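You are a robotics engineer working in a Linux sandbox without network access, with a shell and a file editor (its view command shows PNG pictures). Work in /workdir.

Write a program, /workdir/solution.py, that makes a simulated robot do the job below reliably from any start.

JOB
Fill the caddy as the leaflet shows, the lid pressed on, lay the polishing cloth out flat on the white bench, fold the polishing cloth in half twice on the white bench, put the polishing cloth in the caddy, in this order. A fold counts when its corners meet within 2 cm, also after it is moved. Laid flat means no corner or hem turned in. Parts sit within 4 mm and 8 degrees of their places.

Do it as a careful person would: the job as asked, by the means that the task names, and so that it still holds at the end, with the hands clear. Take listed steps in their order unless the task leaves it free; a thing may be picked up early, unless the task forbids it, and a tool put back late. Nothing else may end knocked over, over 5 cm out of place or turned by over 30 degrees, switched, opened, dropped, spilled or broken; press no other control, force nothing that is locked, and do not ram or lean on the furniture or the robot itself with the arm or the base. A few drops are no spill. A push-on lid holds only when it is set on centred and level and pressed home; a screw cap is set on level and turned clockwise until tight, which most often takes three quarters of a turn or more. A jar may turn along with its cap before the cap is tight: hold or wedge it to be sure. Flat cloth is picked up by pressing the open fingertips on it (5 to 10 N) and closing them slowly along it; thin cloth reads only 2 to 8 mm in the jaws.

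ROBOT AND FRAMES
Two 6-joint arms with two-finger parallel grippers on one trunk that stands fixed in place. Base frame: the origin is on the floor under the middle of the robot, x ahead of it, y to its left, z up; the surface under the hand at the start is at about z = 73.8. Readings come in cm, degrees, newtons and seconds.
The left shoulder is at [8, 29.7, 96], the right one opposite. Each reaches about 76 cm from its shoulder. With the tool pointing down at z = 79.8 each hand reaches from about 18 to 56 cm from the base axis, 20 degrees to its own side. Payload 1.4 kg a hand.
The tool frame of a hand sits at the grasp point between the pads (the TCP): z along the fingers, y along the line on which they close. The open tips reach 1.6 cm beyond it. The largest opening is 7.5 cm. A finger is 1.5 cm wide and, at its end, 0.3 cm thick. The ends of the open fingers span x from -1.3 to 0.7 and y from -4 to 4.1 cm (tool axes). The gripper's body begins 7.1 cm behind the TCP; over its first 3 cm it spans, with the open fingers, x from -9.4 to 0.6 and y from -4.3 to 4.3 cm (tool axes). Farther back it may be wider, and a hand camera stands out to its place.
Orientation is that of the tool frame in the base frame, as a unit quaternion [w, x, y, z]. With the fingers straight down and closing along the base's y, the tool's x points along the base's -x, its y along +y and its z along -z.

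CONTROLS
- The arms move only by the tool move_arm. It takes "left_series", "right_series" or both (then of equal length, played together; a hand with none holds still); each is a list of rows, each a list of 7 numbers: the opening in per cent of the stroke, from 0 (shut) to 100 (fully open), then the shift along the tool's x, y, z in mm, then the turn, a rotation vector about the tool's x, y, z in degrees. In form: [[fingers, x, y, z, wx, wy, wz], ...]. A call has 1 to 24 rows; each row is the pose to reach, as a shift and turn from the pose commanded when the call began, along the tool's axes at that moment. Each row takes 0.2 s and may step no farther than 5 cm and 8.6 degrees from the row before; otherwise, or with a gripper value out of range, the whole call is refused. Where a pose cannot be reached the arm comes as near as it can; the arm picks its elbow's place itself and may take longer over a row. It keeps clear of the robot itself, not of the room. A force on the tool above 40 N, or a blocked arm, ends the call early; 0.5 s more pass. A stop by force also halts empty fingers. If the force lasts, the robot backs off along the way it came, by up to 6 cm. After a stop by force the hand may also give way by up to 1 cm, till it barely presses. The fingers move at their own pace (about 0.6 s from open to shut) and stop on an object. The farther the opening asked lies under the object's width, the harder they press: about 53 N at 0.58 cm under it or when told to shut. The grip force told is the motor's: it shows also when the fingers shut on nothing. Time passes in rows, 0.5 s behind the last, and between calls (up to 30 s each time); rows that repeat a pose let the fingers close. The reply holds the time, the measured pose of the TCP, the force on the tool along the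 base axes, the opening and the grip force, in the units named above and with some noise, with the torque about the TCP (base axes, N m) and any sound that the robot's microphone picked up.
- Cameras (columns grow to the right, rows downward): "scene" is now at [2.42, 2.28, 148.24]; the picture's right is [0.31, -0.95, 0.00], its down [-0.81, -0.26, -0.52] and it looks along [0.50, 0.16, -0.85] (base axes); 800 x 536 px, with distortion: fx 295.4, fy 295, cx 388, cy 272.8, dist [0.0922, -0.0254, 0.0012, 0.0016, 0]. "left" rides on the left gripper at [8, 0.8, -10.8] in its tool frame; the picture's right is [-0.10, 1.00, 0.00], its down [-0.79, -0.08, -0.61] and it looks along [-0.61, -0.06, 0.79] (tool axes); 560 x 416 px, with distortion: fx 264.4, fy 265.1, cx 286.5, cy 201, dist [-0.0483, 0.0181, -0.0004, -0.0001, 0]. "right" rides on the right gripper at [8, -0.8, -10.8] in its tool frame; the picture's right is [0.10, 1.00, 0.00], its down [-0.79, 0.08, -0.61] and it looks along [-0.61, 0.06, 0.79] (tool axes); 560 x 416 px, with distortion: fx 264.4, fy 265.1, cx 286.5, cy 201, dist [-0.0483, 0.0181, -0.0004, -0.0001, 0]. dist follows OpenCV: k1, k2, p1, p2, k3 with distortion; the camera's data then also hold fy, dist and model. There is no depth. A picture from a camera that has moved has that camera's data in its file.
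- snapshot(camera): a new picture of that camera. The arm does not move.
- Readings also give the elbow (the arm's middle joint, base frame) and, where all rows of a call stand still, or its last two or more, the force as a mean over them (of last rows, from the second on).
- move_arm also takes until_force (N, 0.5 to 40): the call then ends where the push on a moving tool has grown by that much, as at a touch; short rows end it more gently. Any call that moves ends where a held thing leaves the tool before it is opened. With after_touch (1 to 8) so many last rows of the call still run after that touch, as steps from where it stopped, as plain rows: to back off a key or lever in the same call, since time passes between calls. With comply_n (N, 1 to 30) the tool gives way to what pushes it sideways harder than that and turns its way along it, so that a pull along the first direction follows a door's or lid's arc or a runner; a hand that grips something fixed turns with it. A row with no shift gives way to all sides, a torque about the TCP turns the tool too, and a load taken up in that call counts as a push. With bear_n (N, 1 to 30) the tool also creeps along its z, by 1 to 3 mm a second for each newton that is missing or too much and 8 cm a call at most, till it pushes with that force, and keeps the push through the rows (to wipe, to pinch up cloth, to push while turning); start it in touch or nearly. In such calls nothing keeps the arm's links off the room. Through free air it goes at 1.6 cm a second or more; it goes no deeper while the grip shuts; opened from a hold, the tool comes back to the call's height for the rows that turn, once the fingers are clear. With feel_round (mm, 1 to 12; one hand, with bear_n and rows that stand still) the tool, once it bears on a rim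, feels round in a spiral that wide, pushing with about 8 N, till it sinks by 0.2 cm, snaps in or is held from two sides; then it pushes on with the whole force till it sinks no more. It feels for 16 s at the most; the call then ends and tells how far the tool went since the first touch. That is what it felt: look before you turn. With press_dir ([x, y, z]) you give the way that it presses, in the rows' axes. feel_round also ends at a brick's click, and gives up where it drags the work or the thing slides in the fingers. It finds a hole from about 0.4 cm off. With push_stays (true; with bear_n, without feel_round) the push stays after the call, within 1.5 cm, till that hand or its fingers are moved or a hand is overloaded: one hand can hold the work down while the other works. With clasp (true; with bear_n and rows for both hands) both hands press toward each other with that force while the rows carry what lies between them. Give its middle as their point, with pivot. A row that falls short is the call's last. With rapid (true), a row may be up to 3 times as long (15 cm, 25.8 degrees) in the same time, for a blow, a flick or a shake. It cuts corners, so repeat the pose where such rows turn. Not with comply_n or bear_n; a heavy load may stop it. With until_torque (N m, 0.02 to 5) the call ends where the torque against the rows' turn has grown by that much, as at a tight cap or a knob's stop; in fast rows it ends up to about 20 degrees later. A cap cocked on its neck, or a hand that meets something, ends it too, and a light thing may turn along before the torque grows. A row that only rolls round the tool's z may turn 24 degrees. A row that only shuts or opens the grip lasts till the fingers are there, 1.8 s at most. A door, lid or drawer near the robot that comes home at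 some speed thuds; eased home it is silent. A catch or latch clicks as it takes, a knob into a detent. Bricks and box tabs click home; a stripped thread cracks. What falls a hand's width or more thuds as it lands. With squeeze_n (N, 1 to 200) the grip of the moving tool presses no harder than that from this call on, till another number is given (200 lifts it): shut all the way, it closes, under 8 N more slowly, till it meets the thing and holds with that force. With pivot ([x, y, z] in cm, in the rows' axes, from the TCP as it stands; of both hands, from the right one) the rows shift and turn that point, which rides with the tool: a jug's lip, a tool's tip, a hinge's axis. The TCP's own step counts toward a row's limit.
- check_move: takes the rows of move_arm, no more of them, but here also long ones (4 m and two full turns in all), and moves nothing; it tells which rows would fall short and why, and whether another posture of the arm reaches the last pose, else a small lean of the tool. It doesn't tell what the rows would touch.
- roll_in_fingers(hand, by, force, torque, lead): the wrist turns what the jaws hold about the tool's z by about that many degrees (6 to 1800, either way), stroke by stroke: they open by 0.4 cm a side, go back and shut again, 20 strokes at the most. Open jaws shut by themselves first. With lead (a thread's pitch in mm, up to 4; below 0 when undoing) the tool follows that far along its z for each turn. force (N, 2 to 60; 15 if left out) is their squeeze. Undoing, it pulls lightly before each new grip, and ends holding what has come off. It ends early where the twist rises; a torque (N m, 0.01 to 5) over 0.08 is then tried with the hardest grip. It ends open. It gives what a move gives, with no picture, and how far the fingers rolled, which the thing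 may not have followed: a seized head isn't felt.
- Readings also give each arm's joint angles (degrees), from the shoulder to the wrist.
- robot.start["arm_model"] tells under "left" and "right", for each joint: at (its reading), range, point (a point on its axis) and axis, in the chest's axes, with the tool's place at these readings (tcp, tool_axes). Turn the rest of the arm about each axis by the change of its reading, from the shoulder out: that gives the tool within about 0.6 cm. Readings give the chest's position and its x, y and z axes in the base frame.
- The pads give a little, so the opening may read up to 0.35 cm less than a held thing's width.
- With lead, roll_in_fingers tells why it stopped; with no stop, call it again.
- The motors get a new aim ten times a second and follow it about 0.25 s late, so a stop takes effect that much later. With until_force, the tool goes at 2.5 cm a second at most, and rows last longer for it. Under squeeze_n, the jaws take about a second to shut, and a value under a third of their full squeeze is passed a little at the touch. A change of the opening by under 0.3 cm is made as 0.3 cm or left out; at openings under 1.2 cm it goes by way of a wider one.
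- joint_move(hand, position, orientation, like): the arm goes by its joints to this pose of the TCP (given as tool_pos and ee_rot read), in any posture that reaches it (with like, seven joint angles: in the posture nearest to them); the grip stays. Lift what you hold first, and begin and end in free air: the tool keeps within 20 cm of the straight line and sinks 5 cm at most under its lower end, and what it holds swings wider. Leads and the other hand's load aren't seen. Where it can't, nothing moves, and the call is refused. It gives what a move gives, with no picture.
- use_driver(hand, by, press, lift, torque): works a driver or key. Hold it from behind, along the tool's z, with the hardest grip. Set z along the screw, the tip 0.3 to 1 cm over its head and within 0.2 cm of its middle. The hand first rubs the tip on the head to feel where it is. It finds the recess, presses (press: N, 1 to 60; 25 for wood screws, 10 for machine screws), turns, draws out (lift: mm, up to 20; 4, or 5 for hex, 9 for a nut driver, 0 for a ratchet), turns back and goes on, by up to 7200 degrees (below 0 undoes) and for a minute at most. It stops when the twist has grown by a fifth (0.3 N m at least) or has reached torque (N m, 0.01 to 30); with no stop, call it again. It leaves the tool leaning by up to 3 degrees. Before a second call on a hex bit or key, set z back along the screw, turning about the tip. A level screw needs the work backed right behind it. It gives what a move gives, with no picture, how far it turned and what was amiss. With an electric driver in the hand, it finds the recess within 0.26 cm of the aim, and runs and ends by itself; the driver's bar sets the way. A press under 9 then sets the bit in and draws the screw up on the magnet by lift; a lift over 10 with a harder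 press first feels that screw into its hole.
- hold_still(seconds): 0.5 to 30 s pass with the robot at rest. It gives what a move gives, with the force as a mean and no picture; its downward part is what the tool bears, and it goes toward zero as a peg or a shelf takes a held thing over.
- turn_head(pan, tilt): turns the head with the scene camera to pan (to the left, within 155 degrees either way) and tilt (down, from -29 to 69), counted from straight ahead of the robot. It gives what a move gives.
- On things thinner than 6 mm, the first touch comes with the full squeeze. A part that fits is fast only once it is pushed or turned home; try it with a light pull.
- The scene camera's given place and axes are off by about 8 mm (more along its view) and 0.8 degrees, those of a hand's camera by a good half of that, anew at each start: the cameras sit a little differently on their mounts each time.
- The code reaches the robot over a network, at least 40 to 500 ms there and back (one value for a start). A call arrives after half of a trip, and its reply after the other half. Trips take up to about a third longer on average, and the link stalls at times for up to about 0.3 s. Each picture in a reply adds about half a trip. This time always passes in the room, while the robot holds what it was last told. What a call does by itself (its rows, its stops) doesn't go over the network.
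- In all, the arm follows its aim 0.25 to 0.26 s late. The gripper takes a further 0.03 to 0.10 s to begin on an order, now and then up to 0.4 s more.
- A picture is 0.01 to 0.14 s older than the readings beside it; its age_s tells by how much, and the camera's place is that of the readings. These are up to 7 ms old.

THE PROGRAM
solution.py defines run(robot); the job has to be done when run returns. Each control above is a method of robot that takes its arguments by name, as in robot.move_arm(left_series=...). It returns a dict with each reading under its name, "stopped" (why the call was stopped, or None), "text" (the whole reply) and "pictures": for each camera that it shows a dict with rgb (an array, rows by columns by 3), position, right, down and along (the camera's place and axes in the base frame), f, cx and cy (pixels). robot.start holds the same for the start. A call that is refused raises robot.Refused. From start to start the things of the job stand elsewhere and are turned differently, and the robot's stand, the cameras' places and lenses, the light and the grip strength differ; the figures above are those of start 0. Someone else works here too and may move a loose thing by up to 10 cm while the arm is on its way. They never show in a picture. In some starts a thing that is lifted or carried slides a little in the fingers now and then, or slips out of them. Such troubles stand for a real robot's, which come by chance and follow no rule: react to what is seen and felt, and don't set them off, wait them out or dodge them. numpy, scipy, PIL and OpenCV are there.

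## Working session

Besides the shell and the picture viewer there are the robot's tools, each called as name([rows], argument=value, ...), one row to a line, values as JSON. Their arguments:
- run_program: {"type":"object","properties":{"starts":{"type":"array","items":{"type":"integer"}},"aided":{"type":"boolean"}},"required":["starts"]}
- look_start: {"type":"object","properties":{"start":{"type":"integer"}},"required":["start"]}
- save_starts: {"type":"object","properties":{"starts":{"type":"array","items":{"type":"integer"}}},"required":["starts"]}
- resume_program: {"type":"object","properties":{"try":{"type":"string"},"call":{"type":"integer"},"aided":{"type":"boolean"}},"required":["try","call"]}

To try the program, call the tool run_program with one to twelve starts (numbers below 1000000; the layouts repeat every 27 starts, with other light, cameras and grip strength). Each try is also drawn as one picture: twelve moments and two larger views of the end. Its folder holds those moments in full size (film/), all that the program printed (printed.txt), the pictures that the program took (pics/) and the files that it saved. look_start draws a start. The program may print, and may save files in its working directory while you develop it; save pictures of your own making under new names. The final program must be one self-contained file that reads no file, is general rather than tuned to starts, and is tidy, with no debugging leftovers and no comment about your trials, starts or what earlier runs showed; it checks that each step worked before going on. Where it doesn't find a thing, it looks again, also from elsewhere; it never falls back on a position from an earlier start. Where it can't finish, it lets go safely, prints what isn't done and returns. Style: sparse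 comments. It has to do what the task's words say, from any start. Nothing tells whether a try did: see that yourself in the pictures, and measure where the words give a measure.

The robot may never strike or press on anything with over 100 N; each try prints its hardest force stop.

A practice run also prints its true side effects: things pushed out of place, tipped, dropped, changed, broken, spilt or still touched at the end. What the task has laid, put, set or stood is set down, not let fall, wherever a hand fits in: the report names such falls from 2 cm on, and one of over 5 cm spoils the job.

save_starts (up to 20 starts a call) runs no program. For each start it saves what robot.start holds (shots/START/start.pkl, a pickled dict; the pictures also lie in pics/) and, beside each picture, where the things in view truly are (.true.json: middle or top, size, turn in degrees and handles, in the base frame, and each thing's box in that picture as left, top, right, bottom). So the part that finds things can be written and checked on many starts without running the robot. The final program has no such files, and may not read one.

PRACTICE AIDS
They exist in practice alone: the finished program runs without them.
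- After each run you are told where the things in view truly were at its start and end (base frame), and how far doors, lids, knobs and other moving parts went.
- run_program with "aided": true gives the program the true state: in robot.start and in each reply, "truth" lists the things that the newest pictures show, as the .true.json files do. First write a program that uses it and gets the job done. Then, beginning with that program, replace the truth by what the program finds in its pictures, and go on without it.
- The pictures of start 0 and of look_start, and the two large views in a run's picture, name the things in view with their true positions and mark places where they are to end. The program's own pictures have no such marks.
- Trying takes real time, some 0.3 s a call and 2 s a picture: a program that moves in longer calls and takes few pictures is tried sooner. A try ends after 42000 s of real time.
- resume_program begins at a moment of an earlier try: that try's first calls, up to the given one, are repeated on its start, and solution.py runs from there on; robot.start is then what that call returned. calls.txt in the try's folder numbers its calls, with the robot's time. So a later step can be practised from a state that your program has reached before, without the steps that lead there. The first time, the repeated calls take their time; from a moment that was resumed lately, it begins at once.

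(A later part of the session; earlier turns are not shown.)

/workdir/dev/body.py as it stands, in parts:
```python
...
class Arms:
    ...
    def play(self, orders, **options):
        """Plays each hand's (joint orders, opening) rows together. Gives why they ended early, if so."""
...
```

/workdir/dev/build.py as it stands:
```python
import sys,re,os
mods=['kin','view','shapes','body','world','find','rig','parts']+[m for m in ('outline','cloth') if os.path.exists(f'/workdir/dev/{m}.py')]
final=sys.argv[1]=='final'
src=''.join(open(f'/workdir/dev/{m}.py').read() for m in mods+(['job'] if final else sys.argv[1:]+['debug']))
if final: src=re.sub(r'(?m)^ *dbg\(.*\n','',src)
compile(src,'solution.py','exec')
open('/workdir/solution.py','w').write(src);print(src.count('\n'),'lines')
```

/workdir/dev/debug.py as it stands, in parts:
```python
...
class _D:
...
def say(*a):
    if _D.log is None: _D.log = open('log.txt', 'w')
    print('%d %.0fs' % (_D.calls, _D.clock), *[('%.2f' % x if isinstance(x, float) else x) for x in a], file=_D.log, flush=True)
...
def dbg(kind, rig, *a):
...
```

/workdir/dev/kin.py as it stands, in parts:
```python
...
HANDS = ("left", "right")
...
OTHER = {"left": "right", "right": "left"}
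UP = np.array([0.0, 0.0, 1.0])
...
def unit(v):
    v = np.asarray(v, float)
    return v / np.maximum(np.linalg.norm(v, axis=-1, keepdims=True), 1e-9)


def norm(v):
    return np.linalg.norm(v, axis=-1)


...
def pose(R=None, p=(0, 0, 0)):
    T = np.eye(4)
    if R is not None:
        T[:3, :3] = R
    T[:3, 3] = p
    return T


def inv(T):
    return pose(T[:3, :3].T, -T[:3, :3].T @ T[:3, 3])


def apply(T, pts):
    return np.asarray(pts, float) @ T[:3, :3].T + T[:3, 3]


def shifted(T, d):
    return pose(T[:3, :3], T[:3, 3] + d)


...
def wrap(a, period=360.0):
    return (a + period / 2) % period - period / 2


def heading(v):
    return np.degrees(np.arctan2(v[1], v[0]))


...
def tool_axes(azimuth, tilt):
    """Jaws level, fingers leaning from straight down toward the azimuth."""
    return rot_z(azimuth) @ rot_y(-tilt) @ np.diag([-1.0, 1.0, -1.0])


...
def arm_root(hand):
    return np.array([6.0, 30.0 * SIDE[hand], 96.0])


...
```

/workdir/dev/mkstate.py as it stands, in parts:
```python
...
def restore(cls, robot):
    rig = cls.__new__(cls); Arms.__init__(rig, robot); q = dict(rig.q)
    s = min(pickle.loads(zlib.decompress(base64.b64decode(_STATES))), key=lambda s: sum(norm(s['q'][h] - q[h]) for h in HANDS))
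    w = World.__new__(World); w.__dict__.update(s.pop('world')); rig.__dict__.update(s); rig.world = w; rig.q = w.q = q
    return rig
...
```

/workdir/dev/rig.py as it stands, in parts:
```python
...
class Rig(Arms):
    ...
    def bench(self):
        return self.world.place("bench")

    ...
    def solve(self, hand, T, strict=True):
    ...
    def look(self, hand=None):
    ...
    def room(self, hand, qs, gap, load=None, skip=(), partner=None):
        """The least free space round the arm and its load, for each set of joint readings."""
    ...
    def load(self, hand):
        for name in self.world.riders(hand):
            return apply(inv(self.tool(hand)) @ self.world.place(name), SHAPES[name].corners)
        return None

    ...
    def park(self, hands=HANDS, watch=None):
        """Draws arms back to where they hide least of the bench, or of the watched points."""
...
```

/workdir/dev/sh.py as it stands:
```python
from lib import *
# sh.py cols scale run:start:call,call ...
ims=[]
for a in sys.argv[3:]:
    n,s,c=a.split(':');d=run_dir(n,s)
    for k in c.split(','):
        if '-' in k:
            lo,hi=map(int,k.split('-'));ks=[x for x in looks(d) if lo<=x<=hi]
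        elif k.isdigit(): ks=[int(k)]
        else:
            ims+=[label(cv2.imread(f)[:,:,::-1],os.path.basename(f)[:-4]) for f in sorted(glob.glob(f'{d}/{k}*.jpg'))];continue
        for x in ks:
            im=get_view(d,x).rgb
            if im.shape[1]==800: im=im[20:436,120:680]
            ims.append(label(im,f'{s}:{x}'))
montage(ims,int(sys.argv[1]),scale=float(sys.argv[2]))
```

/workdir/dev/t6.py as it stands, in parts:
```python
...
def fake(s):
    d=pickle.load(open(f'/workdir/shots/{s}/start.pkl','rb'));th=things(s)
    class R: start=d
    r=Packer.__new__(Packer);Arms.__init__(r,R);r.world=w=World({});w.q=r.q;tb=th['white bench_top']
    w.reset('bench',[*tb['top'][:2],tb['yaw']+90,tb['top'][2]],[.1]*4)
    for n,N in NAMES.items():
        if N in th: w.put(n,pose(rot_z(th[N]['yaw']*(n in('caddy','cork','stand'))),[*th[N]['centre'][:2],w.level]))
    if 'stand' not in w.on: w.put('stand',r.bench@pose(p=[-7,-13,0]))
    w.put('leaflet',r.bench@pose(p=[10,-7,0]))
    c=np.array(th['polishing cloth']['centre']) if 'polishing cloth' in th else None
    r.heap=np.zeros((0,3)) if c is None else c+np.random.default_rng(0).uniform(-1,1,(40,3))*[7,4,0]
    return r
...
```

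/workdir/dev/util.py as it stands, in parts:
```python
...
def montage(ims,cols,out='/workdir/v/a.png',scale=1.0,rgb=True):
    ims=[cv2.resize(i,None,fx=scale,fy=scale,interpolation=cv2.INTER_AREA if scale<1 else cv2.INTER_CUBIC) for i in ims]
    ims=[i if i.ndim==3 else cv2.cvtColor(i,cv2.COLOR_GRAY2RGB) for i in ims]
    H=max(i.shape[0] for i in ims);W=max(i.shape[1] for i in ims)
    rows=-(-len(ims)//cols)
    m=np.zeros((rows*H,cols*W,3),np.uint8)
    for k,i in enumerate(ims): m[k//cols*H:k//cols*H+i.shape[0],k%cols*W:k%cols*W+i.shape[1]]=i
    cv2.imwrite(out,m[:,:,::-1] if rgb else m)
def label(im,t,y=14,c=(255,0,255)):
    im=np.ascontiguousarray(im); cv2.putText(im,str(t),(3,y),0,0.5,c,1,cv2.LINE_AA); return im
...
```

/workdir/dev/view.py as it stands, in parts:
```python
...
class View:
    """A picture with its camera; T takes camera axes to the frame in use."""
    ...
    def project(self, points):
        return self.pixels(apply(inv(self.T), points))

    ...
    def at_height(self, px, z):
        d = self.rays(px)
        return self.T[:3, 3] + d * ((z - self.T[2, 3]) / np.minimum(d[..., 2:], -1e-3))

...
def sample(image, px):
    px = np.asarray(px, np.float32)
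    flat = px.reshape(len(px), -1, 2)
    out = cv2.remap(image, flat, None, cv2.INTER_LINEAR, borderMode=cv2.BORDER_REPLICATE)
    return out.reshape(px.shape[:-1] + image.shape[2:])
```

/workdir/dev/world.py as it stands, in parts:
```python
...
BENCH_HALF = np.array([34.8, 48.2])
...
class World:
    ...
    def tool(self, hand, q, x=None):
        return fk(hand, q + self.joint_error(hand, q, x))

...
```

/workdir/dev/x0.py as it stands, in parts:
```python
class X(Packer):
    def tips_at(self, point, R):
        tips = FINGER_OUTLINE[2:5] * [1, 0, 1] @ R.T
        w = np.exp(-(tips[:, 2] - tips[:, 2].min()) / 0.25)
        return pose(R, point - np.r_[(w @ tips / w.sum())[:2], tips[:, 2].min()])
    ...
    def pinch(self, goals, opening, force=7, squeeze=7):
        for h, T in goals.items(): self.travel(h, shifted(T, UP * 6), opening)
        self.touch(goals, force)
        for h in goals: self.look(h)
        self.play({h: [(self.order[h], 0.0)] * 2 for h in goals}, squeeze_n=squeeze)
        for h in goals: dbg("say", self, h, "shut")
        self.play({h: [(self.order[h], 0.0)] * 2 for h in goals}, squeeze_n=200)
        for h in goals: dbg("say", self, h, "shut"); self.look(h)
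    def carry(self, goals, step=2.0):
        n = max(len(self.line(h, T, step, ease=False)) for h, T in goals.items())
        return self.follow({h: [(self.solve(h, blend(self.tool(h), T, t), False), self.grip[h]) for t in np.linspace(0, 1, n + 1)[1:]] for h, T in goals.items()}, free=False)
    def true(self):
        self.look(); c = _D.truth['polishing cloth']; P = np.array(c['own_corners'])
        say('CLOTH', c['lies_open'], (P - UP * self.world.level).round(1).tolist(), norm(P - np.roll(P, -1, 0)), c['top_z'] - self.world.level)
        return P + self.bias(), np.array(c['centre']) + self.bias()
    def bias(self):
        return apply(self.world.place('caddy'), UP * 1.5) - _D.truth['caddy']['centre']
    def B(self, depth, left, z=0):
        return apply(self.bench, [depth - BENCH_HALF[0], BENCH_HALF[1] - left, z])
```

```bash
cd /workdir && cat dev/parts.py
```

```text
# ---------------------------------------------------------------- filling the caddy

PAD = np.array([0.0, 0.0, 0.9])
TIPS_AT = {"tin": 2.85, "lid": 0.22, "brush": 8.3, "flask": 3.5, "cork": 2.95}
LID_SEAT = 3.5
TILTS = (-24, -12, 0, 12, 24, 34, 42, 49)
SURE = {"caddy": 0.7, "tin": 0.55, "lid": 0.62, "brush": 0.52, "flask": 0.52, "cork": 0.68, "stand": 0.68}


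class Slip(Trouble):
    pass


class Grasp:
    """The tool's pose in a part's axes, and the part's width there."""

    def __init__(self, name, azimuth, tilt):
        shape, R = SHAPES[name], tool_axes(azimuth, tilt)
        self.azimuth, self.tilt = azimuth, tilt
        self.T = pose(R, np.r_[-(R @ PAD)[:2], TIPS_AT[name] + tip_drop(R)])
        self.width = 2 * (np.abs(R[:2, 1]) @ shape.half[:2] if isinstance(shape, Box) else shape.radius)
        self.opening = min(self.width + 2.0, STROKE)


class Packer(Rig):
    def find_room(self):
        """Draws the arms in, then finds the bench and the leaflet."""
        pan, tilt = self.state["head pan, tilt"]
        for _ in range(4):
            tucked = {hand: np.array([pan + 5 * SIDE[hand], -48, 100, 80, 0, 0]) for hand in HANDS}
            ways = {}
            for hand in HANDS:
                T = self.tool(hand)
                rise = self.line(hand, shifted(T, UP * max(0, 96 - T[2, 3])), 3, ease=False)
                ways[hand] = [(q, self.grip[hand]) for q in thinned(hand, rise + list(np.linspace(rise[-1], tucked[hand], 60)))]
            if not self.follow(ways):
                break
            self.follow({hand: [(self.q[hand] - [0, 0, 0, 24, 0, 0], self.grip[hand])] for hand in HANDS})
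        for hand in HANDS:
            self.sync(hand)
        for turn in (0, -12, 12, 0):
            if turn or "bench" in self.world.slot:
                self.read(self.robot.turn_head(pan=pan + turn, tilt=tilt))
            view = self.look()
            level = 74.0
            self.world.reset("bench", find_bench(view, level) + [level], [1.5, 1.5, 1.5, 1.0])
            if self.observe(view, "bench", 0.6) >= 0.6:
                break
        else:
            raise Trouble("the bench wasn't found")
        self.balance(view)
        score, T = find_leaflet(view, self.bench)
        if score > 0.35:
            self.world.put("leaflet", T)
        self.survey()

    def calibrate(self, hand):
        """Learns where a hand truly is by looking at the things that the head has seen."""
        self.park([OTHER[hand]])
        things = [self.world.place(name)[:3, 3] for name in self.world.riders(None) if name != "leaflet"]
        middle, count = np.mean(things, 0), 0
        for aside, far in ((0, 32), (-14, 28), (10, 28), (0, 40), (-20, 40)):
            if self.peer(hand, middle + self.bench[:3, 1] * aside, far):
                view = self.look(hand)
                support = self.world.observe_all(view)
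                dbg("calibrate", self, hand, support, self.world.joint_error(hand, self.q[hand]))
                if support >= 0.25:
                    count += 1
                    for name in ["bench"] + self.world.riders(None):
                        if name == "bench" or (name != "leaflet" and self.in_sight(view, name) > 0.5):
                            self.observe(view, name, 0.6)
            if count == 2:
                return

    def track(self, view, name):
        """Finds a thing on the bench afresh; forgets it if its place shows empty."""
        world = self.world
        taken = [(other, world.place(other)) for other in world.riders(None)
                 if other == "caddy" != name or (name, other) == ("stand", "cork")]
        score, T = find_thing(view, name, self.bench, taken)
        if name in PARTS and name != "lid" and score < 0.74:
            lying = find_thing(view, name, self.bench, taken, True)
            score, T = lying if lying[0] > score + 0.08 else (score, T)
        dbg("track", self, view, name, score, T)
        if score < SURE[name]:
            if name in world.on and self.in_sight(view, name) > 0.7:
                world.forget(name)
            return False
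        upright = T[2, 2] > 0.9
        spin = 0.0 if upright and isinstance(SHAPES[name], Lathe) else 4.0
        same = name in world.on and world.on[name] is None
        if same:
            d = untwist(inv(world.place(name)) @ T)
            period = {"cork": 180, "stand": 90}.get(name, 360)
            same = norm(d[:3]) < 1.5 and abs(wrap(norm(d[3:]), period)) < 12
        if same:
            world.loosen(name, [0.12, 0.12, 0, 0, 0, spin / 6])
        else:
            world.put(name, T if spin else pose(p=T[:3, 3]), [1.0, 1.0, 0, 0, 0, spin])
        if self.observe(view, name) < 0.5 and same:
            world.put(name, T if spin else pose(p=T[:3, 3]), [1.0, 1.0, 0, 0, 0, spin])
            self.observe(view, name)
        return True

    def survey(self, wanted=("caddy",)):
        """Looks over the bench with the head; for what is missing, from other places too."""
        self.park()
        view = self.look()
        self.scan(view)
        self.heap = heap_points(view, self.bench, ~self.cover(view, "bench"))
        for hand, aside in (("right", -22), ("left", 18), ("right", 0), ("left", 0), ("right", -36)):
            if all(name in self.world.on for name in wanted):
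                return
            self.park([OTHER[hand]])
            if self.peer(hand, apply(self.bench, [-16, aside, 0])):
                self.scan(self.look(hand), [name for name in wanted if name not in self.world.on])
        for name in wanted:
            if name not in self.world.on:
                raise Trouble(f"the {name} wasn't found")

    def scan(self, view, names=("caddy",) + PARTS + ("stand",)):
        for name in names:
            if self.world.on.get(name) is None:
                self.track(view, name)

    def peer(self, hand, point, far=30.0):
        """Points a hand's camera at a spot."""
        qs, cost = [], []
        ahead = heading(point - arm_root(hand))
        for tilt in (-30, -15, 0, 15):
            for turn in (-50, -25, 0, 25, 50):
                R = tool_axes(ahead + turn, tilt)
                q = self.solve(hand, pose(R, point - R @ apply(self.world.mount(hand), [0, -0.25 * far, far])))
                if q is not None:
                    qs.append(q)
                    cost.append(abs(tilt + 15) + 0.4 * abs(turn))
        cost = np.array(cost) + 1e3 * (self.room(hand, qs, STROKE) < 2) if qs else [1e3]
        return np.min(cost) < 1e3 and not self.travel(hand, qs[np.argmin(cost)], STROKE)

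    # Planning

    def seat(self, name, turn=0.0):
        """Where a part belongs, turned about its axis."""
        if name == "lid":
            return self.world.place("tin") @ pose(rot_z(turn), UP * LID_SEAT)
        return self.world.place("caddy") @ pose(rot_z(turn), [POCKET[name], POCKET_ROW, CADDY_FLOOR])

    def holds(self, name, T, tilts, taking):
        """How good each (hand, tilt, azimuth) is for taking or leaving the part at T."""
        shape, found = SHAPES[name], {}
        for hand in HANDS:
            trials = {}
            for tilt in tilts:
                for azimuth in range(0, 360, 90 if isinstance(shape, Box) else 10):
                    grasp = Grasp(name, azimuth, tilt)
                    tool = T @ grasp.T
                    if abs(tool[2, 1]) > 0.1 or tool[2, 2] > -0.4:
                        continue
                    qs = [self.solve(hand, shifted(tool, UP * z)) for z in (-0.5, 4.0)]
                    if qs[0] is not None and qs[1] is not None:
                        gap = round(grasp.opening if taking else grasp.width + 0.7, 1)
                        trials.setdefault(gap, []).append((tilt, azimuth, self.solve(hand, tool, False), qs[1]))
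            for gap, entries in trials.items():
                skip = [name, OTHER[hand]] + ["tin"] * (name == "lid" and not taking)
                low, high = (self.room(hand, [e[k] for e in entries], gap, skip=skip) for k in (2, 3))
                for (tilt, azimuth, q, above), room in zip(entries, np.minimum(low, high)):
                    slack = np.min([np.minimum(v - JOINT_MIN, JOINT_MAX - v) for v in (q, above)])
                    if room > 0.25:
                        found[hand, tilt, azimuth] = (-3 * max(0, 1.5 - room) ** 2 - 0.03 * max(0, 10 - slack) ** 2
                                                      - (tilt / 45) ** 2 - (q[4] / 90) ** 2 - (q[5] / 130) ** 2)
        return found

    def transfer(self, name, takes, leaves):
        """The best way to take and leave with one grasp: (score, hand, grasp, turn at the end)."""
        period = 180 if isinstance(SHAPES[name], Box) else 1
        ends = {}
        for (hand, tilt, azimuth), score in leaves.items():
            key = (hand, tilt, azimuth % period)
            ends[key] = max(ends.get(key, (-np.inf, 0)), (score, azimuth))
        best = (-np.inf,)
        for (hand, tilt, azimuth), score in takes.items():
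            end, final = ends.get((hand, tilt, azimuth % period), (-np.inf, 0))
            if score + end > best[0]:
                best = (score + end, hand, Grasp(name, azimuth, tilt), final - azimuth)
        return best

    def free_spots(self, name, count):
        spots = plane_grid(self.bench @ pose(p=[-15, -4, 0]), (13, 28), 2.0).reshape(-1, 3)
        free = np.minimum(*(self.distance(spots + UP * z, [name]) for z in (1, 4)))
        reach = np.max([np.abs(norm(spots[:, :2] - arm_root(hand)[:2]) - 38) for hand in HANDS], 0)
        chosen = []
        for k in np.argsort(0.2 * reach - free):
            if free[k] > SHAPES[name].radius + 1.5 and all(norm(spots[k] - other) > 9 for other in chosen):
                chosen.append(spots[k])
        return chosen[:count]

    def plan(self, name):
        """The next move of a part: (hand, grasp, turn, bench pose or None for its seat)."""
        T = self.world.place(name)
        tilts = TILTS if T[2, 2] > 0.9 else (-62, -54, -46, 54, 60, 66)
        takes = self.holds(name, T, tilts, True)
        leaves = self.holds(name, self.seat(name), TILTS, False)
        best = self.transfer(name, takes, leaves) + (None,)
        if best[0] < -5:
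            for spot in self.free_spots(name, 7):
                for turn in range(0, 180, 30) if isinstance(SHAPES[name], Box) else [0]:
                    relay = pose(rot_z(turn), spot)
                    first = self.transfer(name, takes, self.holds(name, relay, tilts, False))
                    if first[0] - 2 > best[0]:
                        score = first[0] - 2 + max(self.transfer(name, self.holds(name, relay, TILTS, True), leaves)[0], -40)
                        best = max(best, (score, *first[1:], relay), key=lambda option: option[0])
        dbg("plan", self, name, best, len(takes), len(leaves))
        if not np.isfinite(best[0]) or not leaves:
            raise Trouble(f"no hand can bring the {name} to its place")
        return best[1:]

    # Handling

    def sight(self, hand, name):
        """Looks at a loose part from close by. False if it isn't where it was thought to be."""
        view = self.look(hand)
        before = self.world.place(name)
        self.world.loosen(name, [0.15, 0.15, 0, 0, 0, 1.0 * (isinstance(SHAPES[name], Box) or before[2, 2] < 0.9)])
        for other in self.world.riders(None):
            if other in ("leaflet", name) or self.in_sight(view, other) < 0.6:
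                continue
            if norm(self.world.place(other)[:3, 3] - before[:3, 3]) < 14 + SHAPES[other].radius:
                if self.observe(view, other) < 0.35:
                    self.track(view, other)
        if self.observe(view, name) < 0.5 and not self.track(view, name):
            return False
        d = untwist(inv(before) @ self.world.place(name))
        return norm(d[:3]) < 2.5 and norm(d[3:]) < 15

    def pick(self, hand, name, grasp):
        world = self.world

        def goal(over):
            T = world.place(name) @ grasp.T
            T = shifted(T, UP * max(0, world.level + 0.2 + tip_drop(T) - T[2, 3]))
            top = apply(world.place(name), SHAPES[name].corners)[:, 2].max()
            return T if over is None else shifted(T, UP * (top + over + tip_drop(T) - T[2, 3]))

        self.park([OTHER[hand]])
        if self.travel(hand, goal(3.5), grasp.opening) or not self.sight(hand, name):
            raise Slip(f"the {name} wasn't where it had been seen")
        for _ in range(3):
            if self.glide(hand, goal(1.0)) or not self.sight(hand, name):
                raise Slip(f"the {name} has moved")
            if norm((self.tool(hand) - goal(1.0))[:2, 3]) < 0.45:
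                break
        if self.room(hand, [self.solve(hand, goal(None), False)], grasp.opening, skip=[name])[0] < 0:
            raise Slip(f"something stands in the way of the {name}")
        why = self.glide(hand, goal(None), 0.8, free=False)
        for _ in range(2):
            if not why and norm((self.tool(hand) - goal(None))[:3, 3] * [1, 1, 2 if name == "lid" else 1]) > 0.25:
                why = self.glide(hand, goal(None), 0.5, free=False)
        dbg("at", self, hand, "grasp", goal(None))
        if not why:
            self.jaws(hand, 0.0, 3, squeeze_n=200)
        if why or abs(self.gap(hand) - grasp.width + 0.25) > 0.7:
            self.jaws(hand, grasp.opening)
            self.glide(hand, shifted(self.tool(hand), UP * 6))
            raise Slip(f"the {name} wasn't gripped")
        tool = self.tool(hand)
        T = world.place(name)
        middle = apply(inv(tool) @ T, UP * grasp.T[2, 3])
        boxy = isinstance(SHAPES[name], Box)
        self.doubt[hand][1:4, 0, 0] += 0.15
        world.put(name, shifted(T, -tool[:3, 1] * middle[1]), [0.25, 0.2, 0.15, 1.5, 1.5, 4.0 if boxy else 1.5], hand)
        self.glide(hand, shifted(tool, UP * 1.6), 0.8)
        self.see_held(self.look(hand), name)

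    def see_held(self, view, name):
        hand, world = view.hand, self.world
        if self.gap(hand) > 1.0:
            for doubt in ([0.04, 0.02, 0.04, 0.2, 0.5, 0.2], [0.5, 0.1, 0.5, 1.5, 8, 1.5]):
                world.loosen(name, doubt)
                if self.observe(view, name, 0.55) >= 0.55:
                    return
        raise Slip(f"the {name} has slipped")

    def see_seat(self, view, name):
        world = self.world
        for doubt in ([0.02, 0.02, 0, 0, 0, 0.1], [0.7, 0.7, 0, 0, 0, 3]):
            world.loosen("caddy", doubt)
            if self.observe(view, "caddy", 0.5) >= 0.5:
                if name == "lid":
                    self.observe(view, "tin", 0.6)
                return True
        return False

    def tool_for(self, hand, name, T):
        """The tool's pose that brings the held part to T; a round part keeps the jaws' own turn."""
        held = inv(self.tool(hand)) @ self.world.place(name)
        return T @ inv(held)

    def align(self, hand, name, turn, height):
        """Holds the part over its seat, by eye."""
        for attempt in range(7):
            why = self.glide(hand, self.tool_for(hand, name, shifted(self.seat(name, turn), UP * height)), 0.7)
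            view = self.look(hand)
            self.see_held(view, name)
            if why or not self.see_seat(view, name):
                return False
            miss = untwist(inv(shifted(self.seat(name, turn), UP * height)) @ self.world.place(name))
            dbg("align", self, name, miss)
            if norm(miss[:3]) > 2.5:
                return False
            if norm(miss[:2]) < 0.07 + 0.012 * attempt and abs(miss[2]) < 0.3 and norm(miss[3:]) < 1.5:
                break
        return True

    def bring(self, hand, name, turn, height):
        """Carries the part to just over its seat, also if the caddy has been moved meanwhile."""
        for _ in range(3):
            over = self.tool_for(hand, name, shifted(self.seat(name, turn), UP * (height + 1.8)))
            if self.solve(hand, over) is None:
                break
            self.travel(hand, over)
            view = self.look(hand)
            self.see_held(view, name)
            if self.see_seat(view, name) and self.align(hand, name, turn, height):
                return
            self.glide(hand, shifted(self.tool(hand), UP * 4))
            if not any(self.track(self.look(camera), "caddy") for camera in (None, hand)):
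                break
        raise Slip(f"the place for the {name} wasn't reached")

    def lower(self, hand, name, T):
        """Lowers the held part toward T. Gives how far above it has stayed."""
        self.glide(hand, self.tool_for(hand, name, T), 0.4, free=False)
        return self.world.place(name)[2, 3] - T[2, 3]

    def insert(self, hand, name, turn):
        depth = CADDY_TOP - CADDY_FLOOR
        for attempt in range(5):
            self.bring(hand, name, turn, depth + 0.35)
            self.lower(hand, name, shifted(self.seat(name, turn), UP * (depth - 0.7)))
            view = self.look(hand)
            self.see_held(view, name)
            self.see_seat(view, name)
            height = (inv(self.seat(name, turn)) @ self.world.place(name))[2, 3]
            dbg("align", self, name + " in", untwist(inv(self.seat(name, turn)) @ self.world.place(name)))
            if height < depth - 0.25:
                for push in (0.15, 0.6):
                    if self.lower(hand, name, shifted(self.seat(name, turn), -UP * push)) - push < 0.2:
                        break
                return self.release(hand, name, self.seat(name, turn), "caddy")
            self.glide(hand, shifted(self.tool(hand), UP * 1.0))
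        raise Slip(f"the {name} didn't go into its pocket")

    def press(self, hand, forces):
        """Pushes straight down, harder and harder, till something snaps home."""
        q, self.heard = self.q[hand], []
        for force in forces:
            order = self.pushing(hand, q, -UP * force)
            why = self.play({hand: [(between, self.grip[hand]) for between in np.linspace(self.order[hand], order, 4)[1:]]})
            dbg("say", self, hand, f"press {force}")
            if why or self.snapped() or norm((fk(hand, q) - fk(hand, self.q[hand]))[:2, 3]) > 0.8:
                break
        q = self.q[hand]
        self.play({hand: [(self.pushing(hand, q, -UP * share * force), self.grip[hand]) for share in (0.6, 0.25, 0)]})
        self.way[hand] = np.zeros(6)
        return self.snapped()

    def snapped(self):
        return any("snap" in sound or "click" in sound for sound in self.heard)

    def cap(self, hand, turn):
        """Sets the lid on the tin and presses it home, if need be with the shut fingertips."""
        self.bring(hand, "lid", turn, SHAPES["tin"].height - LID_SEAT + 0.3)
        self.lower(hand, "lid", shifted(self.seat("lid", turn), UP * 0.2))
        home = self.press(hand, (4, 10, 16, 22, 28))
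        self.release(hand, "lid", self.seat("lid", turn), "caddy")
        if not home:
            R = self.tool(hand)[:3, :3]
            tips = FINGER_OUTLINE[2:] * [1, 0, 1] @ R.T
            over = pose(R, apply(self.seat("lid"), UP * SHAPES["lid"].height) - tips[np.argmin(tips[:, 2])])
            self.jaws(hand, 0.0)
            self.glide(hand, shifted(over, UP * 1.5))
            self.glide(hand, over, 0.5, free=False)
            home = self.press(hand, (8, 16, 24, 32))
            self.glide(hand, shifted(over, UP * 3.5))
            self.jaws(hand, STROKE)
        return home

    def release(self, hand, name, T, on=None):
        boxy = isinstance(SHAPES[name], Box)
        self.jaws(hand, min(self.gap(hand) + 1.0, STROKE), 3)
        self.world.put(name, T, [0.1, 0.1, 0.05, 0.5, 0.5, 2.0 * boxy] if on else [0.4, 0.4, 0, 0, 0, 3.0 * boxy], on)
        self.doubt[hand][1:4, 0, 0] += 0.15
        tool = self.tool(hand)
        top = apply(T, SHAPES[name].corners)[:, 2].max()
        self.glide(hand, shifted(tool, UP * (top + 2.5 + tip_drop(tool) - tool[2, 3])), 1.0)

    def set_down(self, hand, name, T):
        self.travel(hand, self.tool_for(hand, name, shifted(T, UP * 2.0)))
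        self.see_held(self.look(hand), name)
        self.lower(hand, name, shifted(T, UP * 0.7))
        for push in np.arange(0.1, 1.6, 0.35):
            if self.lower(hand, name, shifted(T, -UP * push)) > 0.3:
                break
        self.release(hand, name, T)

    def seated(self, hand, name):
        """Whether the part is seen to sit in its place."""
        view = self.look(hand)
        self.see_seat(view, None)
        self.world.loosen(name, [0.1, 0.1, 0.25, 2, 2, 0])
        support = self.observe(view, name)
        miss = inv(self.seat(name)) @ self.world.place(name)
        dbg("align", self, name + " seated", untwist(miss))
        return support > 0.45 and norm(miss[:3, 3]) < 0.4 and miss[2, 2] > np.cos(np.radians(8))

    def unload(self, hand):
        """After a mishap: puts down what the hand may still hold."""
        for name in self.world.riders(hand):
            if self.gap(hand) > 1.0:
                tool, here = self.tool(hand), self.world.place(name)
                drop = here[2, 3] - apply(here, SHAPES[name].corners)[:, 2].min()
                spots = sorted(self.free_spots(name, 12), key=lambda spot: norm(spot - here[:3, 3]))
                for spot in spots:
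                    turn = rot_z(heading(spot - arm_root(hand)) - heading(tool[:3, 3] - arm_root(hand)))
                    T = pose(turn @ here[:3, :3], spot + UP * drop)
                    q = self.solve(hand, self.tool_for(hand, name, T))
                    if q is not None and self.room(hand, [q], self.gap(hand) + 1)[0] > 0.3:
                        self.travel(hand, self.tool_for(hand, name, shifted(T, UP * 3)))
                        for push in np.arange(-2.0, 1.6, 0.5):
                            if self.lower(hand, name, shifted(T, -UP * push)) > 0.4:
                                break
                        break
                self.release(hand, name, self.world.place(name))
            self.world.forget(name)

    def fit(self, name):
        """Brings one part to its place and sees that it sits there."""
        for _ in range(9):
            if name not in self.world.on:
                self.survey(("caddy", name))
            hand, grasp, turn, relay = self.plan(name)
            try:
                self.pick(hand, name, grasp)
                if relay is not None:
                    self.set_down(hand, name, relay @ pose(rot_z(turn)))
                    continue
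                if name == "lid":
                    self.cap(hand, turn)
                else:
                    self.insert(hand, name, turn)
                if self.seated(hand, name):
                    return
                self.world.forget(name)
            except Slip as slip:
                dbg("slip", self, slip)
                self.unload(hand)
                self.survey(("caddy", name))
        raise Trouble(f"the {name} isn't in its place")
```

```bash
cd /workdir && ls runs/012_start3 runs/012_start3/film runs/012_start3/pics; cat dev/util.py; dev/lg 12 3 0 999 follow 260; python - <<'E'
import json
t=json.load(open('/workdir/shots/3/pics/000_scene.true.json'))
t=t['things'] if isinstance(t,dict) else t
for x in t:
    if 'cloth' in x['name']: print(x)
E
```

```text
runs/012_start3:
calls.txt
film
film.png
log.txt
pics
printed.txt
replies.pkl
solution.py
state_a.pkl

runs/012_start3/film:
00_0s.png
01_22s.png
02_45s.png
03_62s.png
04_85s.png
05_101s.png
06_131s.png
07_156s.png
08_195s.png
09_231s.png
10_264s.png
11_294s.png

runs/012_start3/pics:
204_scene.json
204_scene.png
205_scene.json
205_scene.png
207_left.json
207_left.png
212_left.json
212_left.png
216_left.json
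216_left.png
218_left.json
218_left.png
221_right.json
221_right.png
222_scene.json
222_scene.png
232_scene.json
232_scene.png
234_left.json
234_left.png
import cv2,numpy as np,pickle,glob,json,sys
np.set_printoptions(precision=2,suppress=True,linewidth=170)
def montage(ims,cols,out='/workdir/v/a.png',scale=1.0,rgb=True):
    ims=[cv2.resize(i,None,fx=scale,fy=scale,interpolation=cv2.INTER_AREA if scale<1 else cv2.INTER_CUBIC) for i in ims]
    ims=[i if i.ndim==3 else cv2.cvtColor(i,cv2.COLOR_GRAY2RGB) for i in ims]
    H=max(i.shape[0] for i in ims);W=max(i.shape[1] for i in ims)
    rows=-(-len(ims)//cols)
    m=np.zeros((rows*H,cols*W,3),np.uint8)
    for k,i in enumerate(ims): m[k//cols*H:k//cols*H+i.shape[0],k%cols*W:k%cols*W+i.shape[1]]=i
    cv2.imwrite(out,m[:,:,::-1] if rgb else m)
def label(im,t,y=14,c=(255,0,255)):
    im=np.ascontiguousarray(im); cv2.putText(im,str(t),(3,y),0,0.5,c,1,cv2.LINE_AA); return im
def snaps(path,cam=None):
    return [e for e in pickle.load(open(path,'rb')) if e['name']=='snapshot' and (cam is None or e['k']['camera'] in cam)]
def pic(e): return e['r']['pictures'][e['k']['camera']]
1 237s CLOTH 0.19 [[54.7, 28.9, -0.1], [58.0, 35.3, 0.8], [48.8, 36.9, 4.1], [39.2, 24.1, -0.0]] [ 7.26 9.9 16.52 16.23] 6.08
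1 237s route left 0 0.80 [2.6 2.6]
3 240s route left 0 0.80 [2.6 2.6]
7 248s at touch [0.18 0.2 0.13] [3.6, 0.3, 10.0]
9 250s shut [40.53 25.94 74.77] 0.67 [2.1, 1.4, 9.1]
10 252s shut [40.53 25.94 74.77] 0.67 [2.6, 0.9, 8.2]
13 254s up [40.52 25.76 80.36] 0.00 [0.8, 1.2, -3.2]
14 259s route right 0 0.80 [2.6 2.6]
17 263s CLOTH 0.13 [[51.4, 31.3, 19.5], [52.0, 23.7, 26.6], [47.3, 29.2, 46.6], [43.8, 27.0, 32.7]] [10.42 21.27 14.5 15.83] 52.48
17 263s route right 0 0.80 [2.6 2.6]
24 281s route left 0 0.80 [2.6 2.6]
26 286s CLOTH 0.31 [[51.1, 21.0, -0.1], [50.4, 4.1, -0.0], [44.1, -5.0, -0.1], [42.7, 5.7, -0.1]] [16.91 11.07 10.79 17.45] 3.98
26 286s route left 0 0.80 [2.6 2.6]
28 290s route left 0 0.80 [2.6 2.6]
29 294s STAGE a
{'name': 'polishing cloth', 'centre': [48.8, 32.1, 75.2], 'corners': [[54.7, 28.9, 73.1], [58.0, 35.3, 74.0], [40.9, 35.6, 73.3], [39.2, 24.1, 73.2]], 'top_z': 79.3, 'own_corners': [[54.7, 28.9, 73.1], [58.0, 35.3, 74.0], [48.8, 36.9, 77.3], [39.2, 24.1, 73.2]], 'lies_open': 0.19, 'box': [243, 244, 295, 289]}
```

```bash
cd /workdir && python dev/sh.py 3 0.9 12:3:1-30
```

```text
(no output)
```

View /workdir/v/a.png

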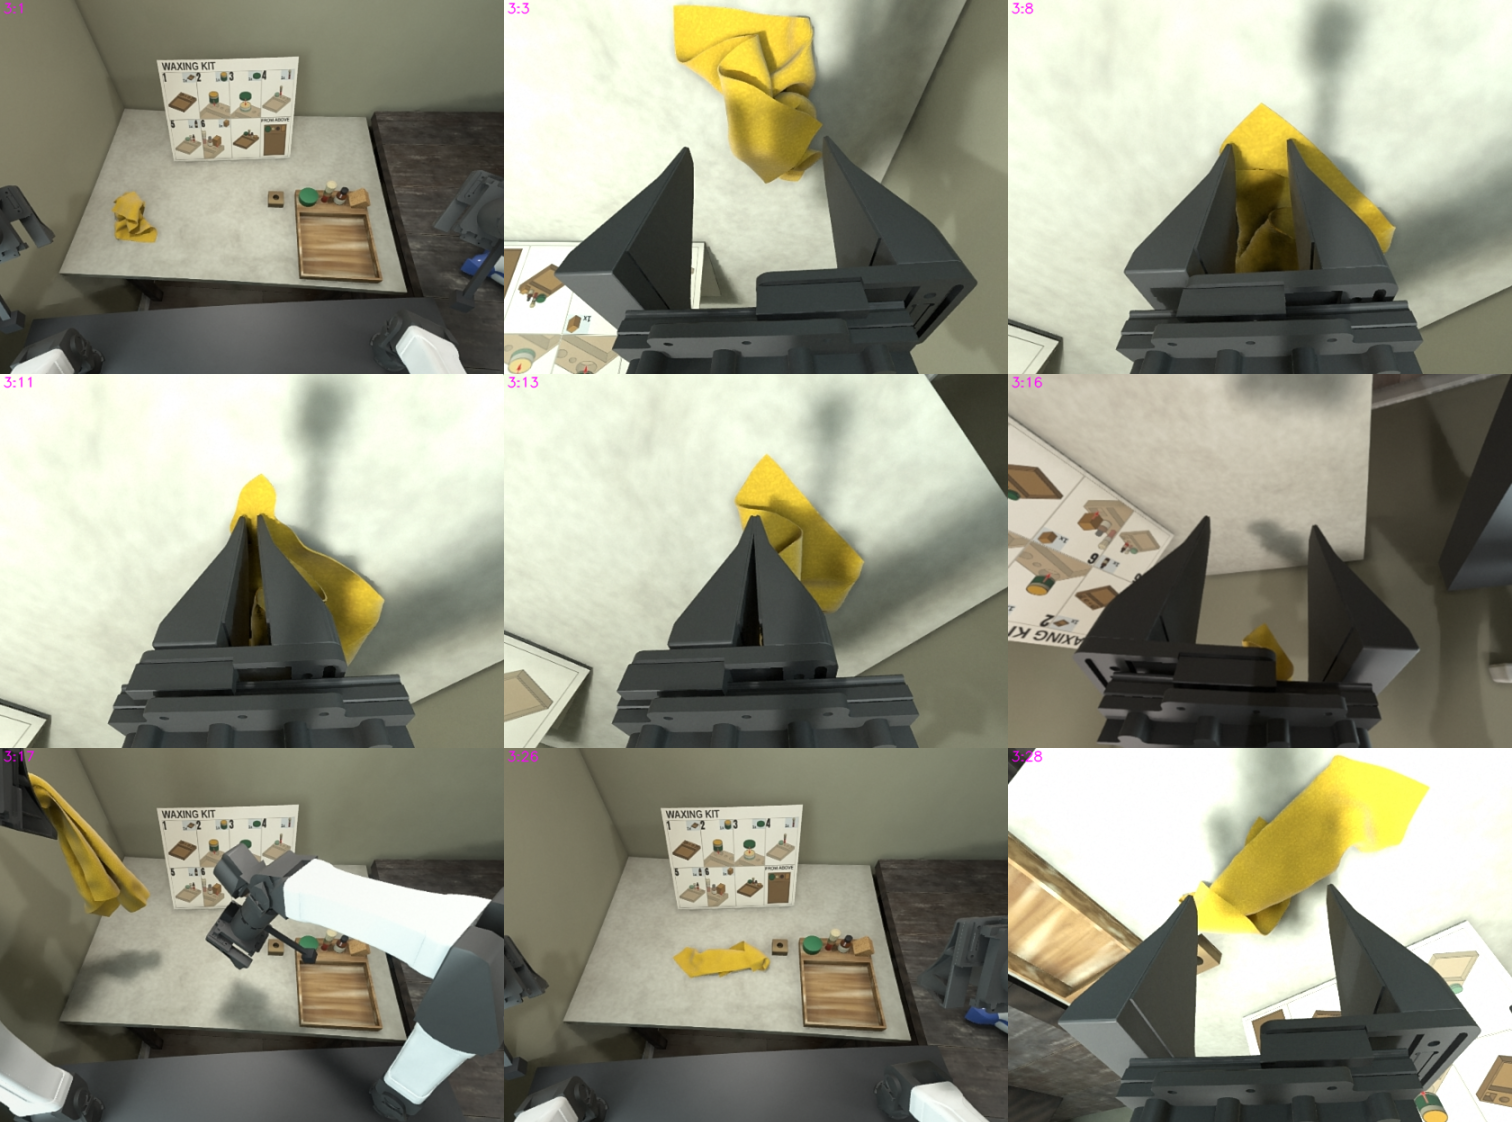

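View /workdir/start0/pics/000_scene.png

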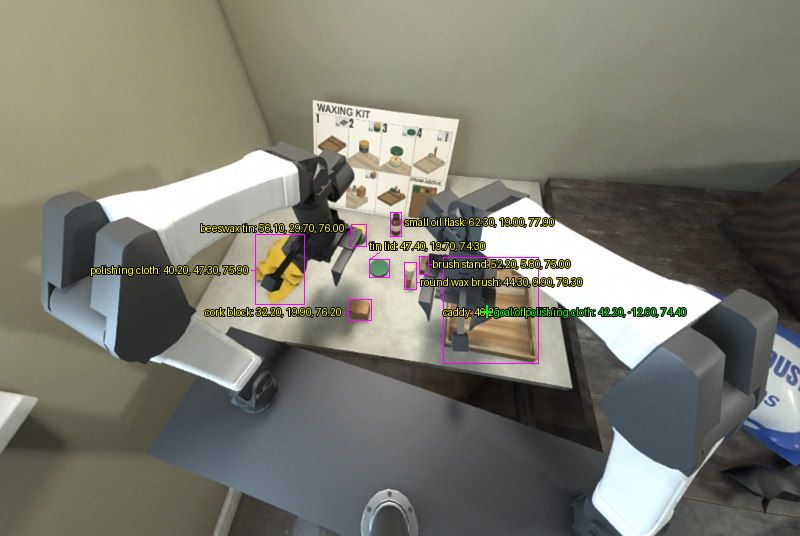

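```bash
cd /workdir/dev && cat truth.py && cat > h1.py <<'E'
from lib import *
ims=[]
for s in list(range(0,40)):
    st=pickle.load(open(f'/workdir/shots/{s}/start.pkl','rb'))
    best=None
    for cam in ('left',):
        t=json.load(open(f'/workdir/shots/{s}/pics/000_{cam}.true.json'));t=t['things'] if isinstance(t,dict) else t
        c=[x for x in t if x['name']=='polishing cloth']
        if not c: continue
        c=c[0];v=View(st['pictures'][cam]);P=np.array(c['own_corners']);px=v.project(P)
        b=c['box']
        if b[0]>3 and b[2]<556 and b[1]>3 and b[3]<330:
            im=v.rgb.copy()
            for k,p in enumerate(px.astype(int)): cv2.putText(im,str(k),tuple(p-[4,-4]),0,0.45,(0,0,255),1)
            m=np.array([(b[0]+b[2])/2,(b[1]+b[3])/2]);im=cv2.getRectSubPix(im,(230,230),tuple(m))
            ims.append(label(im,s))
    t=json.load(open(f'/workdir/shots/{s}/pics/000_scene.true.json'));t=t['things'] if isinstance(t,dict) else t
    c=[x for x in t if x['name']=='polishing cloth']
    if c and s%2==0:
        P=np.array(c[0]['own_corners']);print(s,norm(P-np.roll(P,-1,0)).round(1),(P[:,2]-P[:,2].min()).round(1),round(heading(P[0]-P[3])),c[0]['lies_open'])
print(len(ims));montage(ims[:12],4,scale=1.6)
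E
python h1.py
```

```text
import json,glob,pickle,numpy as np
def things(s):
    th={}
    for c in ['scene','left','right']:
        for t in json.load(open(f'/workdir/shots/{s}/pics/000_{c}.true.json'))['things']:
            th[t['name']+('_top' if 'top' in t else '')]=t
    return th
0 [ 7.3 11.7 12.2 16.4] [0.  1.7 4.8 0. ] -2 0.22
2 [ 7.1 10.5 14.3 14.5] [0.  1.4 0.8 0. ] -41 0.19
4 [ 8.9  9.9 15.7 17. ] [0.  1.6 3.1 0. ] 2 0.27
6 [ 9.  13.3 11.1 14.8] [0.  0.1 5.4 0. ] 4 0.26
8 [ 9.4  8.1 15.7 16.6] [0.  3.1 1.1 0. ] 0 0.24
10 [ 7.3 13.2 14.9 17.7] [0.  1.7 6.3 0. ] -31 0.23
12 [ 7.6 11.  14.2 16.8] [0.  1.8 5.2 0. ] 14 0.26
14 [ 9.7 12.1 15.4 14.4] [0.  2.5 0.  0. ] 14 0.21
16 [ 7.9 12.1 12.  14.5] [0.  1.7 4.3 0. ] -8 0.18
18 [ 8.6 11.1 14.9 14.9] [0.  1.4 1.6 0. ] -16 0.17
20 [ 6.8 10.7 14.4 17.3] [0.  2.7 2.9 0. ] 0 0.21
22 [10.1  9.9 13.9 16.9] [0.  2.9 2.3 0. ] -11 0.22
24 [ 8.   9.  14.5 14.9] [0.  2.2 6.6 0. ] -2 0.22
26 [ 8.6 12.3 13.9 16.1] [0.  1.1 2.7 0. ] -55 0.19
28 [ 8.   9.2 15.2 15.6] [0.  1.6 1.8 0. ] -6 0.21
30 [ 7.3  9.9 16.5 16.2] [0.  0.9 4.2 0.1] 17 0.19
32 [ 7.1 11.9  9.3 14. ] [0.  1.8 4.2 0. ] 9 0.24
34 [10.4  8.2 15.2 15.4] [0.  0.8 4.3 0.1] -11 0.2
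36 [ 7.9  8.7 14.8 16.4] [0.  0.8 1.5 0. ] -15 0.24
38 [ 7.5 10.4 14.6 15.2] [0.  2.1 6.6 0.1] -16 0.2
36
```

View /workdir/v/a.png

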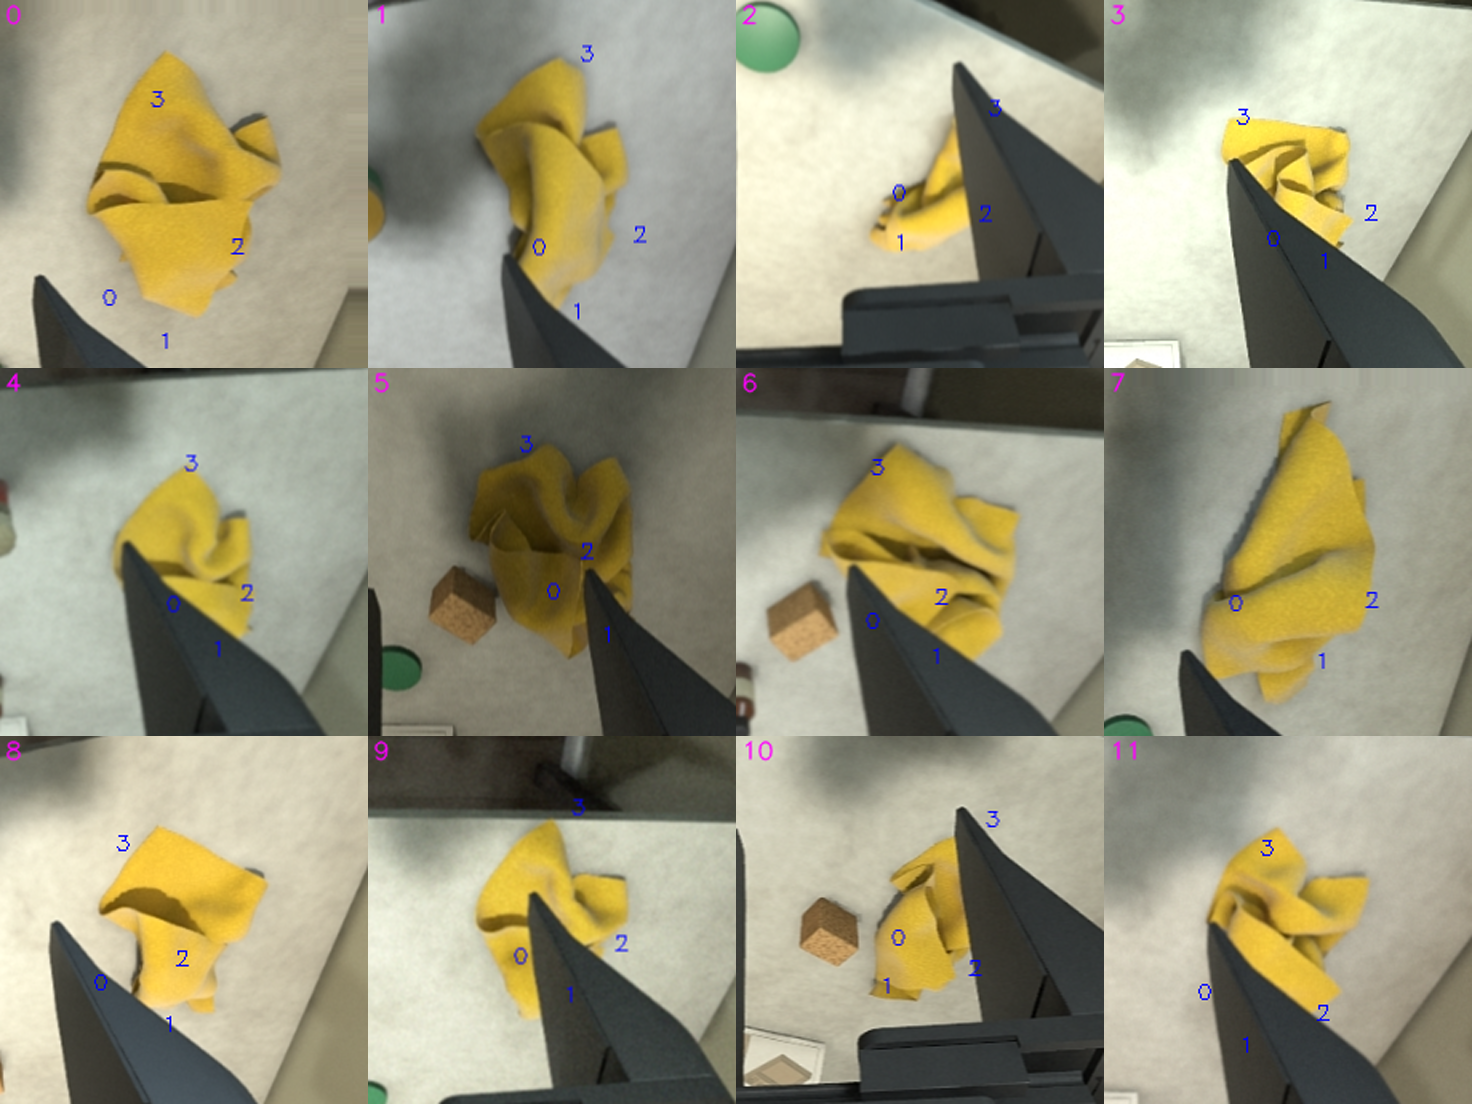

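```bash
cd /workdir/dev && cat >> x0.py <<'E'
    def top(self, tag, hand=None):
        v = self.look(hand); c = _D.truth['polishing cloth']; P = np.array(c['own_corners']) + self.bias()
        d, l = np.meshgrid(np.arange(48, -3, -1 / 7), np.arange(-1, 64, 1 / 7), indexing='ij')
        G = apply(self.bench, np.stack([d - BENCH_HALF[0], BENCH_HALF[1] - l, 0 * d], -1))
        im = sample(v.rgb, v.project(G))
        for k, p in enumerate(P):
            a = self.DL(v.at_height(v.project(p), self.world.level))
            at = (int((a[1] + 1) * 7), int((48 - a[0]) * 7))
            cv2.circle(im, at, 2, (0, 0, 255), -1); cv2.putText(im, str(k), (at[0] + 3, at[1] - 3), 0, 0.4, (0, 0, 255), 1)
        dbg('image', self, tag, im)
        say('TOP', tag, c['lies_open'], [self.DL(p).round(1).tolist() for p in P], norm(P - np.roll(P, -1, 0)).round(1))
        return P, np.array(c['centre']) + self.bias()
    def DL(self, p):
        a = apply(inv(self.bench), p); return np.array([a[0] + BENCH_HALF[0], BENCH_HALF[1] - a[1], a[2]])
    def reach(self, hand, p, az=None, tilt=25, wa=1.0):
        best = (np.inf, None); ahead = heading(p - arm_root(hand))
        for a in range(-110, 111, 10):
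            for t in (-12, 0, 12, 25, 35, 42, 48):
                T = self.tips_at(p, tool_axes(ahead + a, t))
                cost = abs(t - tilt) + (abs(a) if az is None else wa * abs(wrap(ahead + a - az, 180)) + 0.1 * abs(a))
                if cost < best[0]:
                    q = self.solve(hand, T)
                    if q is not None and self.solve(hand, shifted(T, UP * 4)) is not None and self.room(hand, [q], 3, skip=[OTHER[hand]])[0] > 0.5: best = (cost, T)
        if best[1] is None: say('NO REACH', hand, self.DL(p)); return self.tips_at(p, tool_axes(ahead, 48))
        return best[1]
    def drop(self, hands, gap=3.0):
        self.play({h: [(self.order[h], gap)] * 2 for h in hands})
        self.carry({h: shifted(self.tool(h), UP * 8) for h in hands})
E
cat > x2.py <<'E'
def run(robot):
    r = restore(X, robot); r.heap = r.heap[:0]
    P, c = r.top('heap'); z = r.world.level; h = 'left'
    p = P[3] + unit((c - P[3]) * [1, 1, 0]) * 2.0; p[2] = z
    az = heading(c - P[3])
    T = r.tips_at(p, tool_axes(az, 25))
    r.pinch({h: T}, 3.0)
    r.carry({h: shifted(T, UP * 6)}); r.look(h); dbg("say", r, h, "up")
    r.carry({h: pose(tool_axes(-10, 45), r.B(17, 12, 47))}); dbg("say", r, h, "up")
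    r.top('hang')
    r.carry({h: pose(tool_axes(-25, 45), r.B(17, 25, 30))})
    r.carry({h: pose(tool_axes(-45, 25), r.B(17, 48, 6))})
    r.carry({h: pose(tool_axes(-45, 25), r.B(17, 53, 3))})
    r.drop([h]); r.park(); P, c = r.top('strip')
    G = {}
    for h, k in (('left', 1), ('right', 3)):
        p = P[k] + unit((c - P[k]) * [1, 1, 0]) * 2.0; p[2] = z
        G[h] = r.reach(h, p, heading(c - P[k]), 0)
    r.pinch(G, 3.0)
    r.carry({h: shifted(T, UP * 6) for h, T in G.items()})
    for h in HANDS: r.look(h); dbg("say", r, h, "up")
    r.carry({h: r.reach(h, r.B(20, l, 27), heading(r.bench[:3, 1]), 25, 0.5) for h, l in (('left', 14), ('right', 50))})
    r.top('tri')
    r.carry({h: r.reach(h, r.B(5, l, 2), heading(r.bench[:3, 1]), 0, 0.5) for h, l in (('left', 14), ('right', 50))})
    r.drop(HANDS); r.park(); P, c = r.top('tri')
    dbg("stage", r, "a")
E
python build.py state x0 x2
```

```text
1847 lines
```

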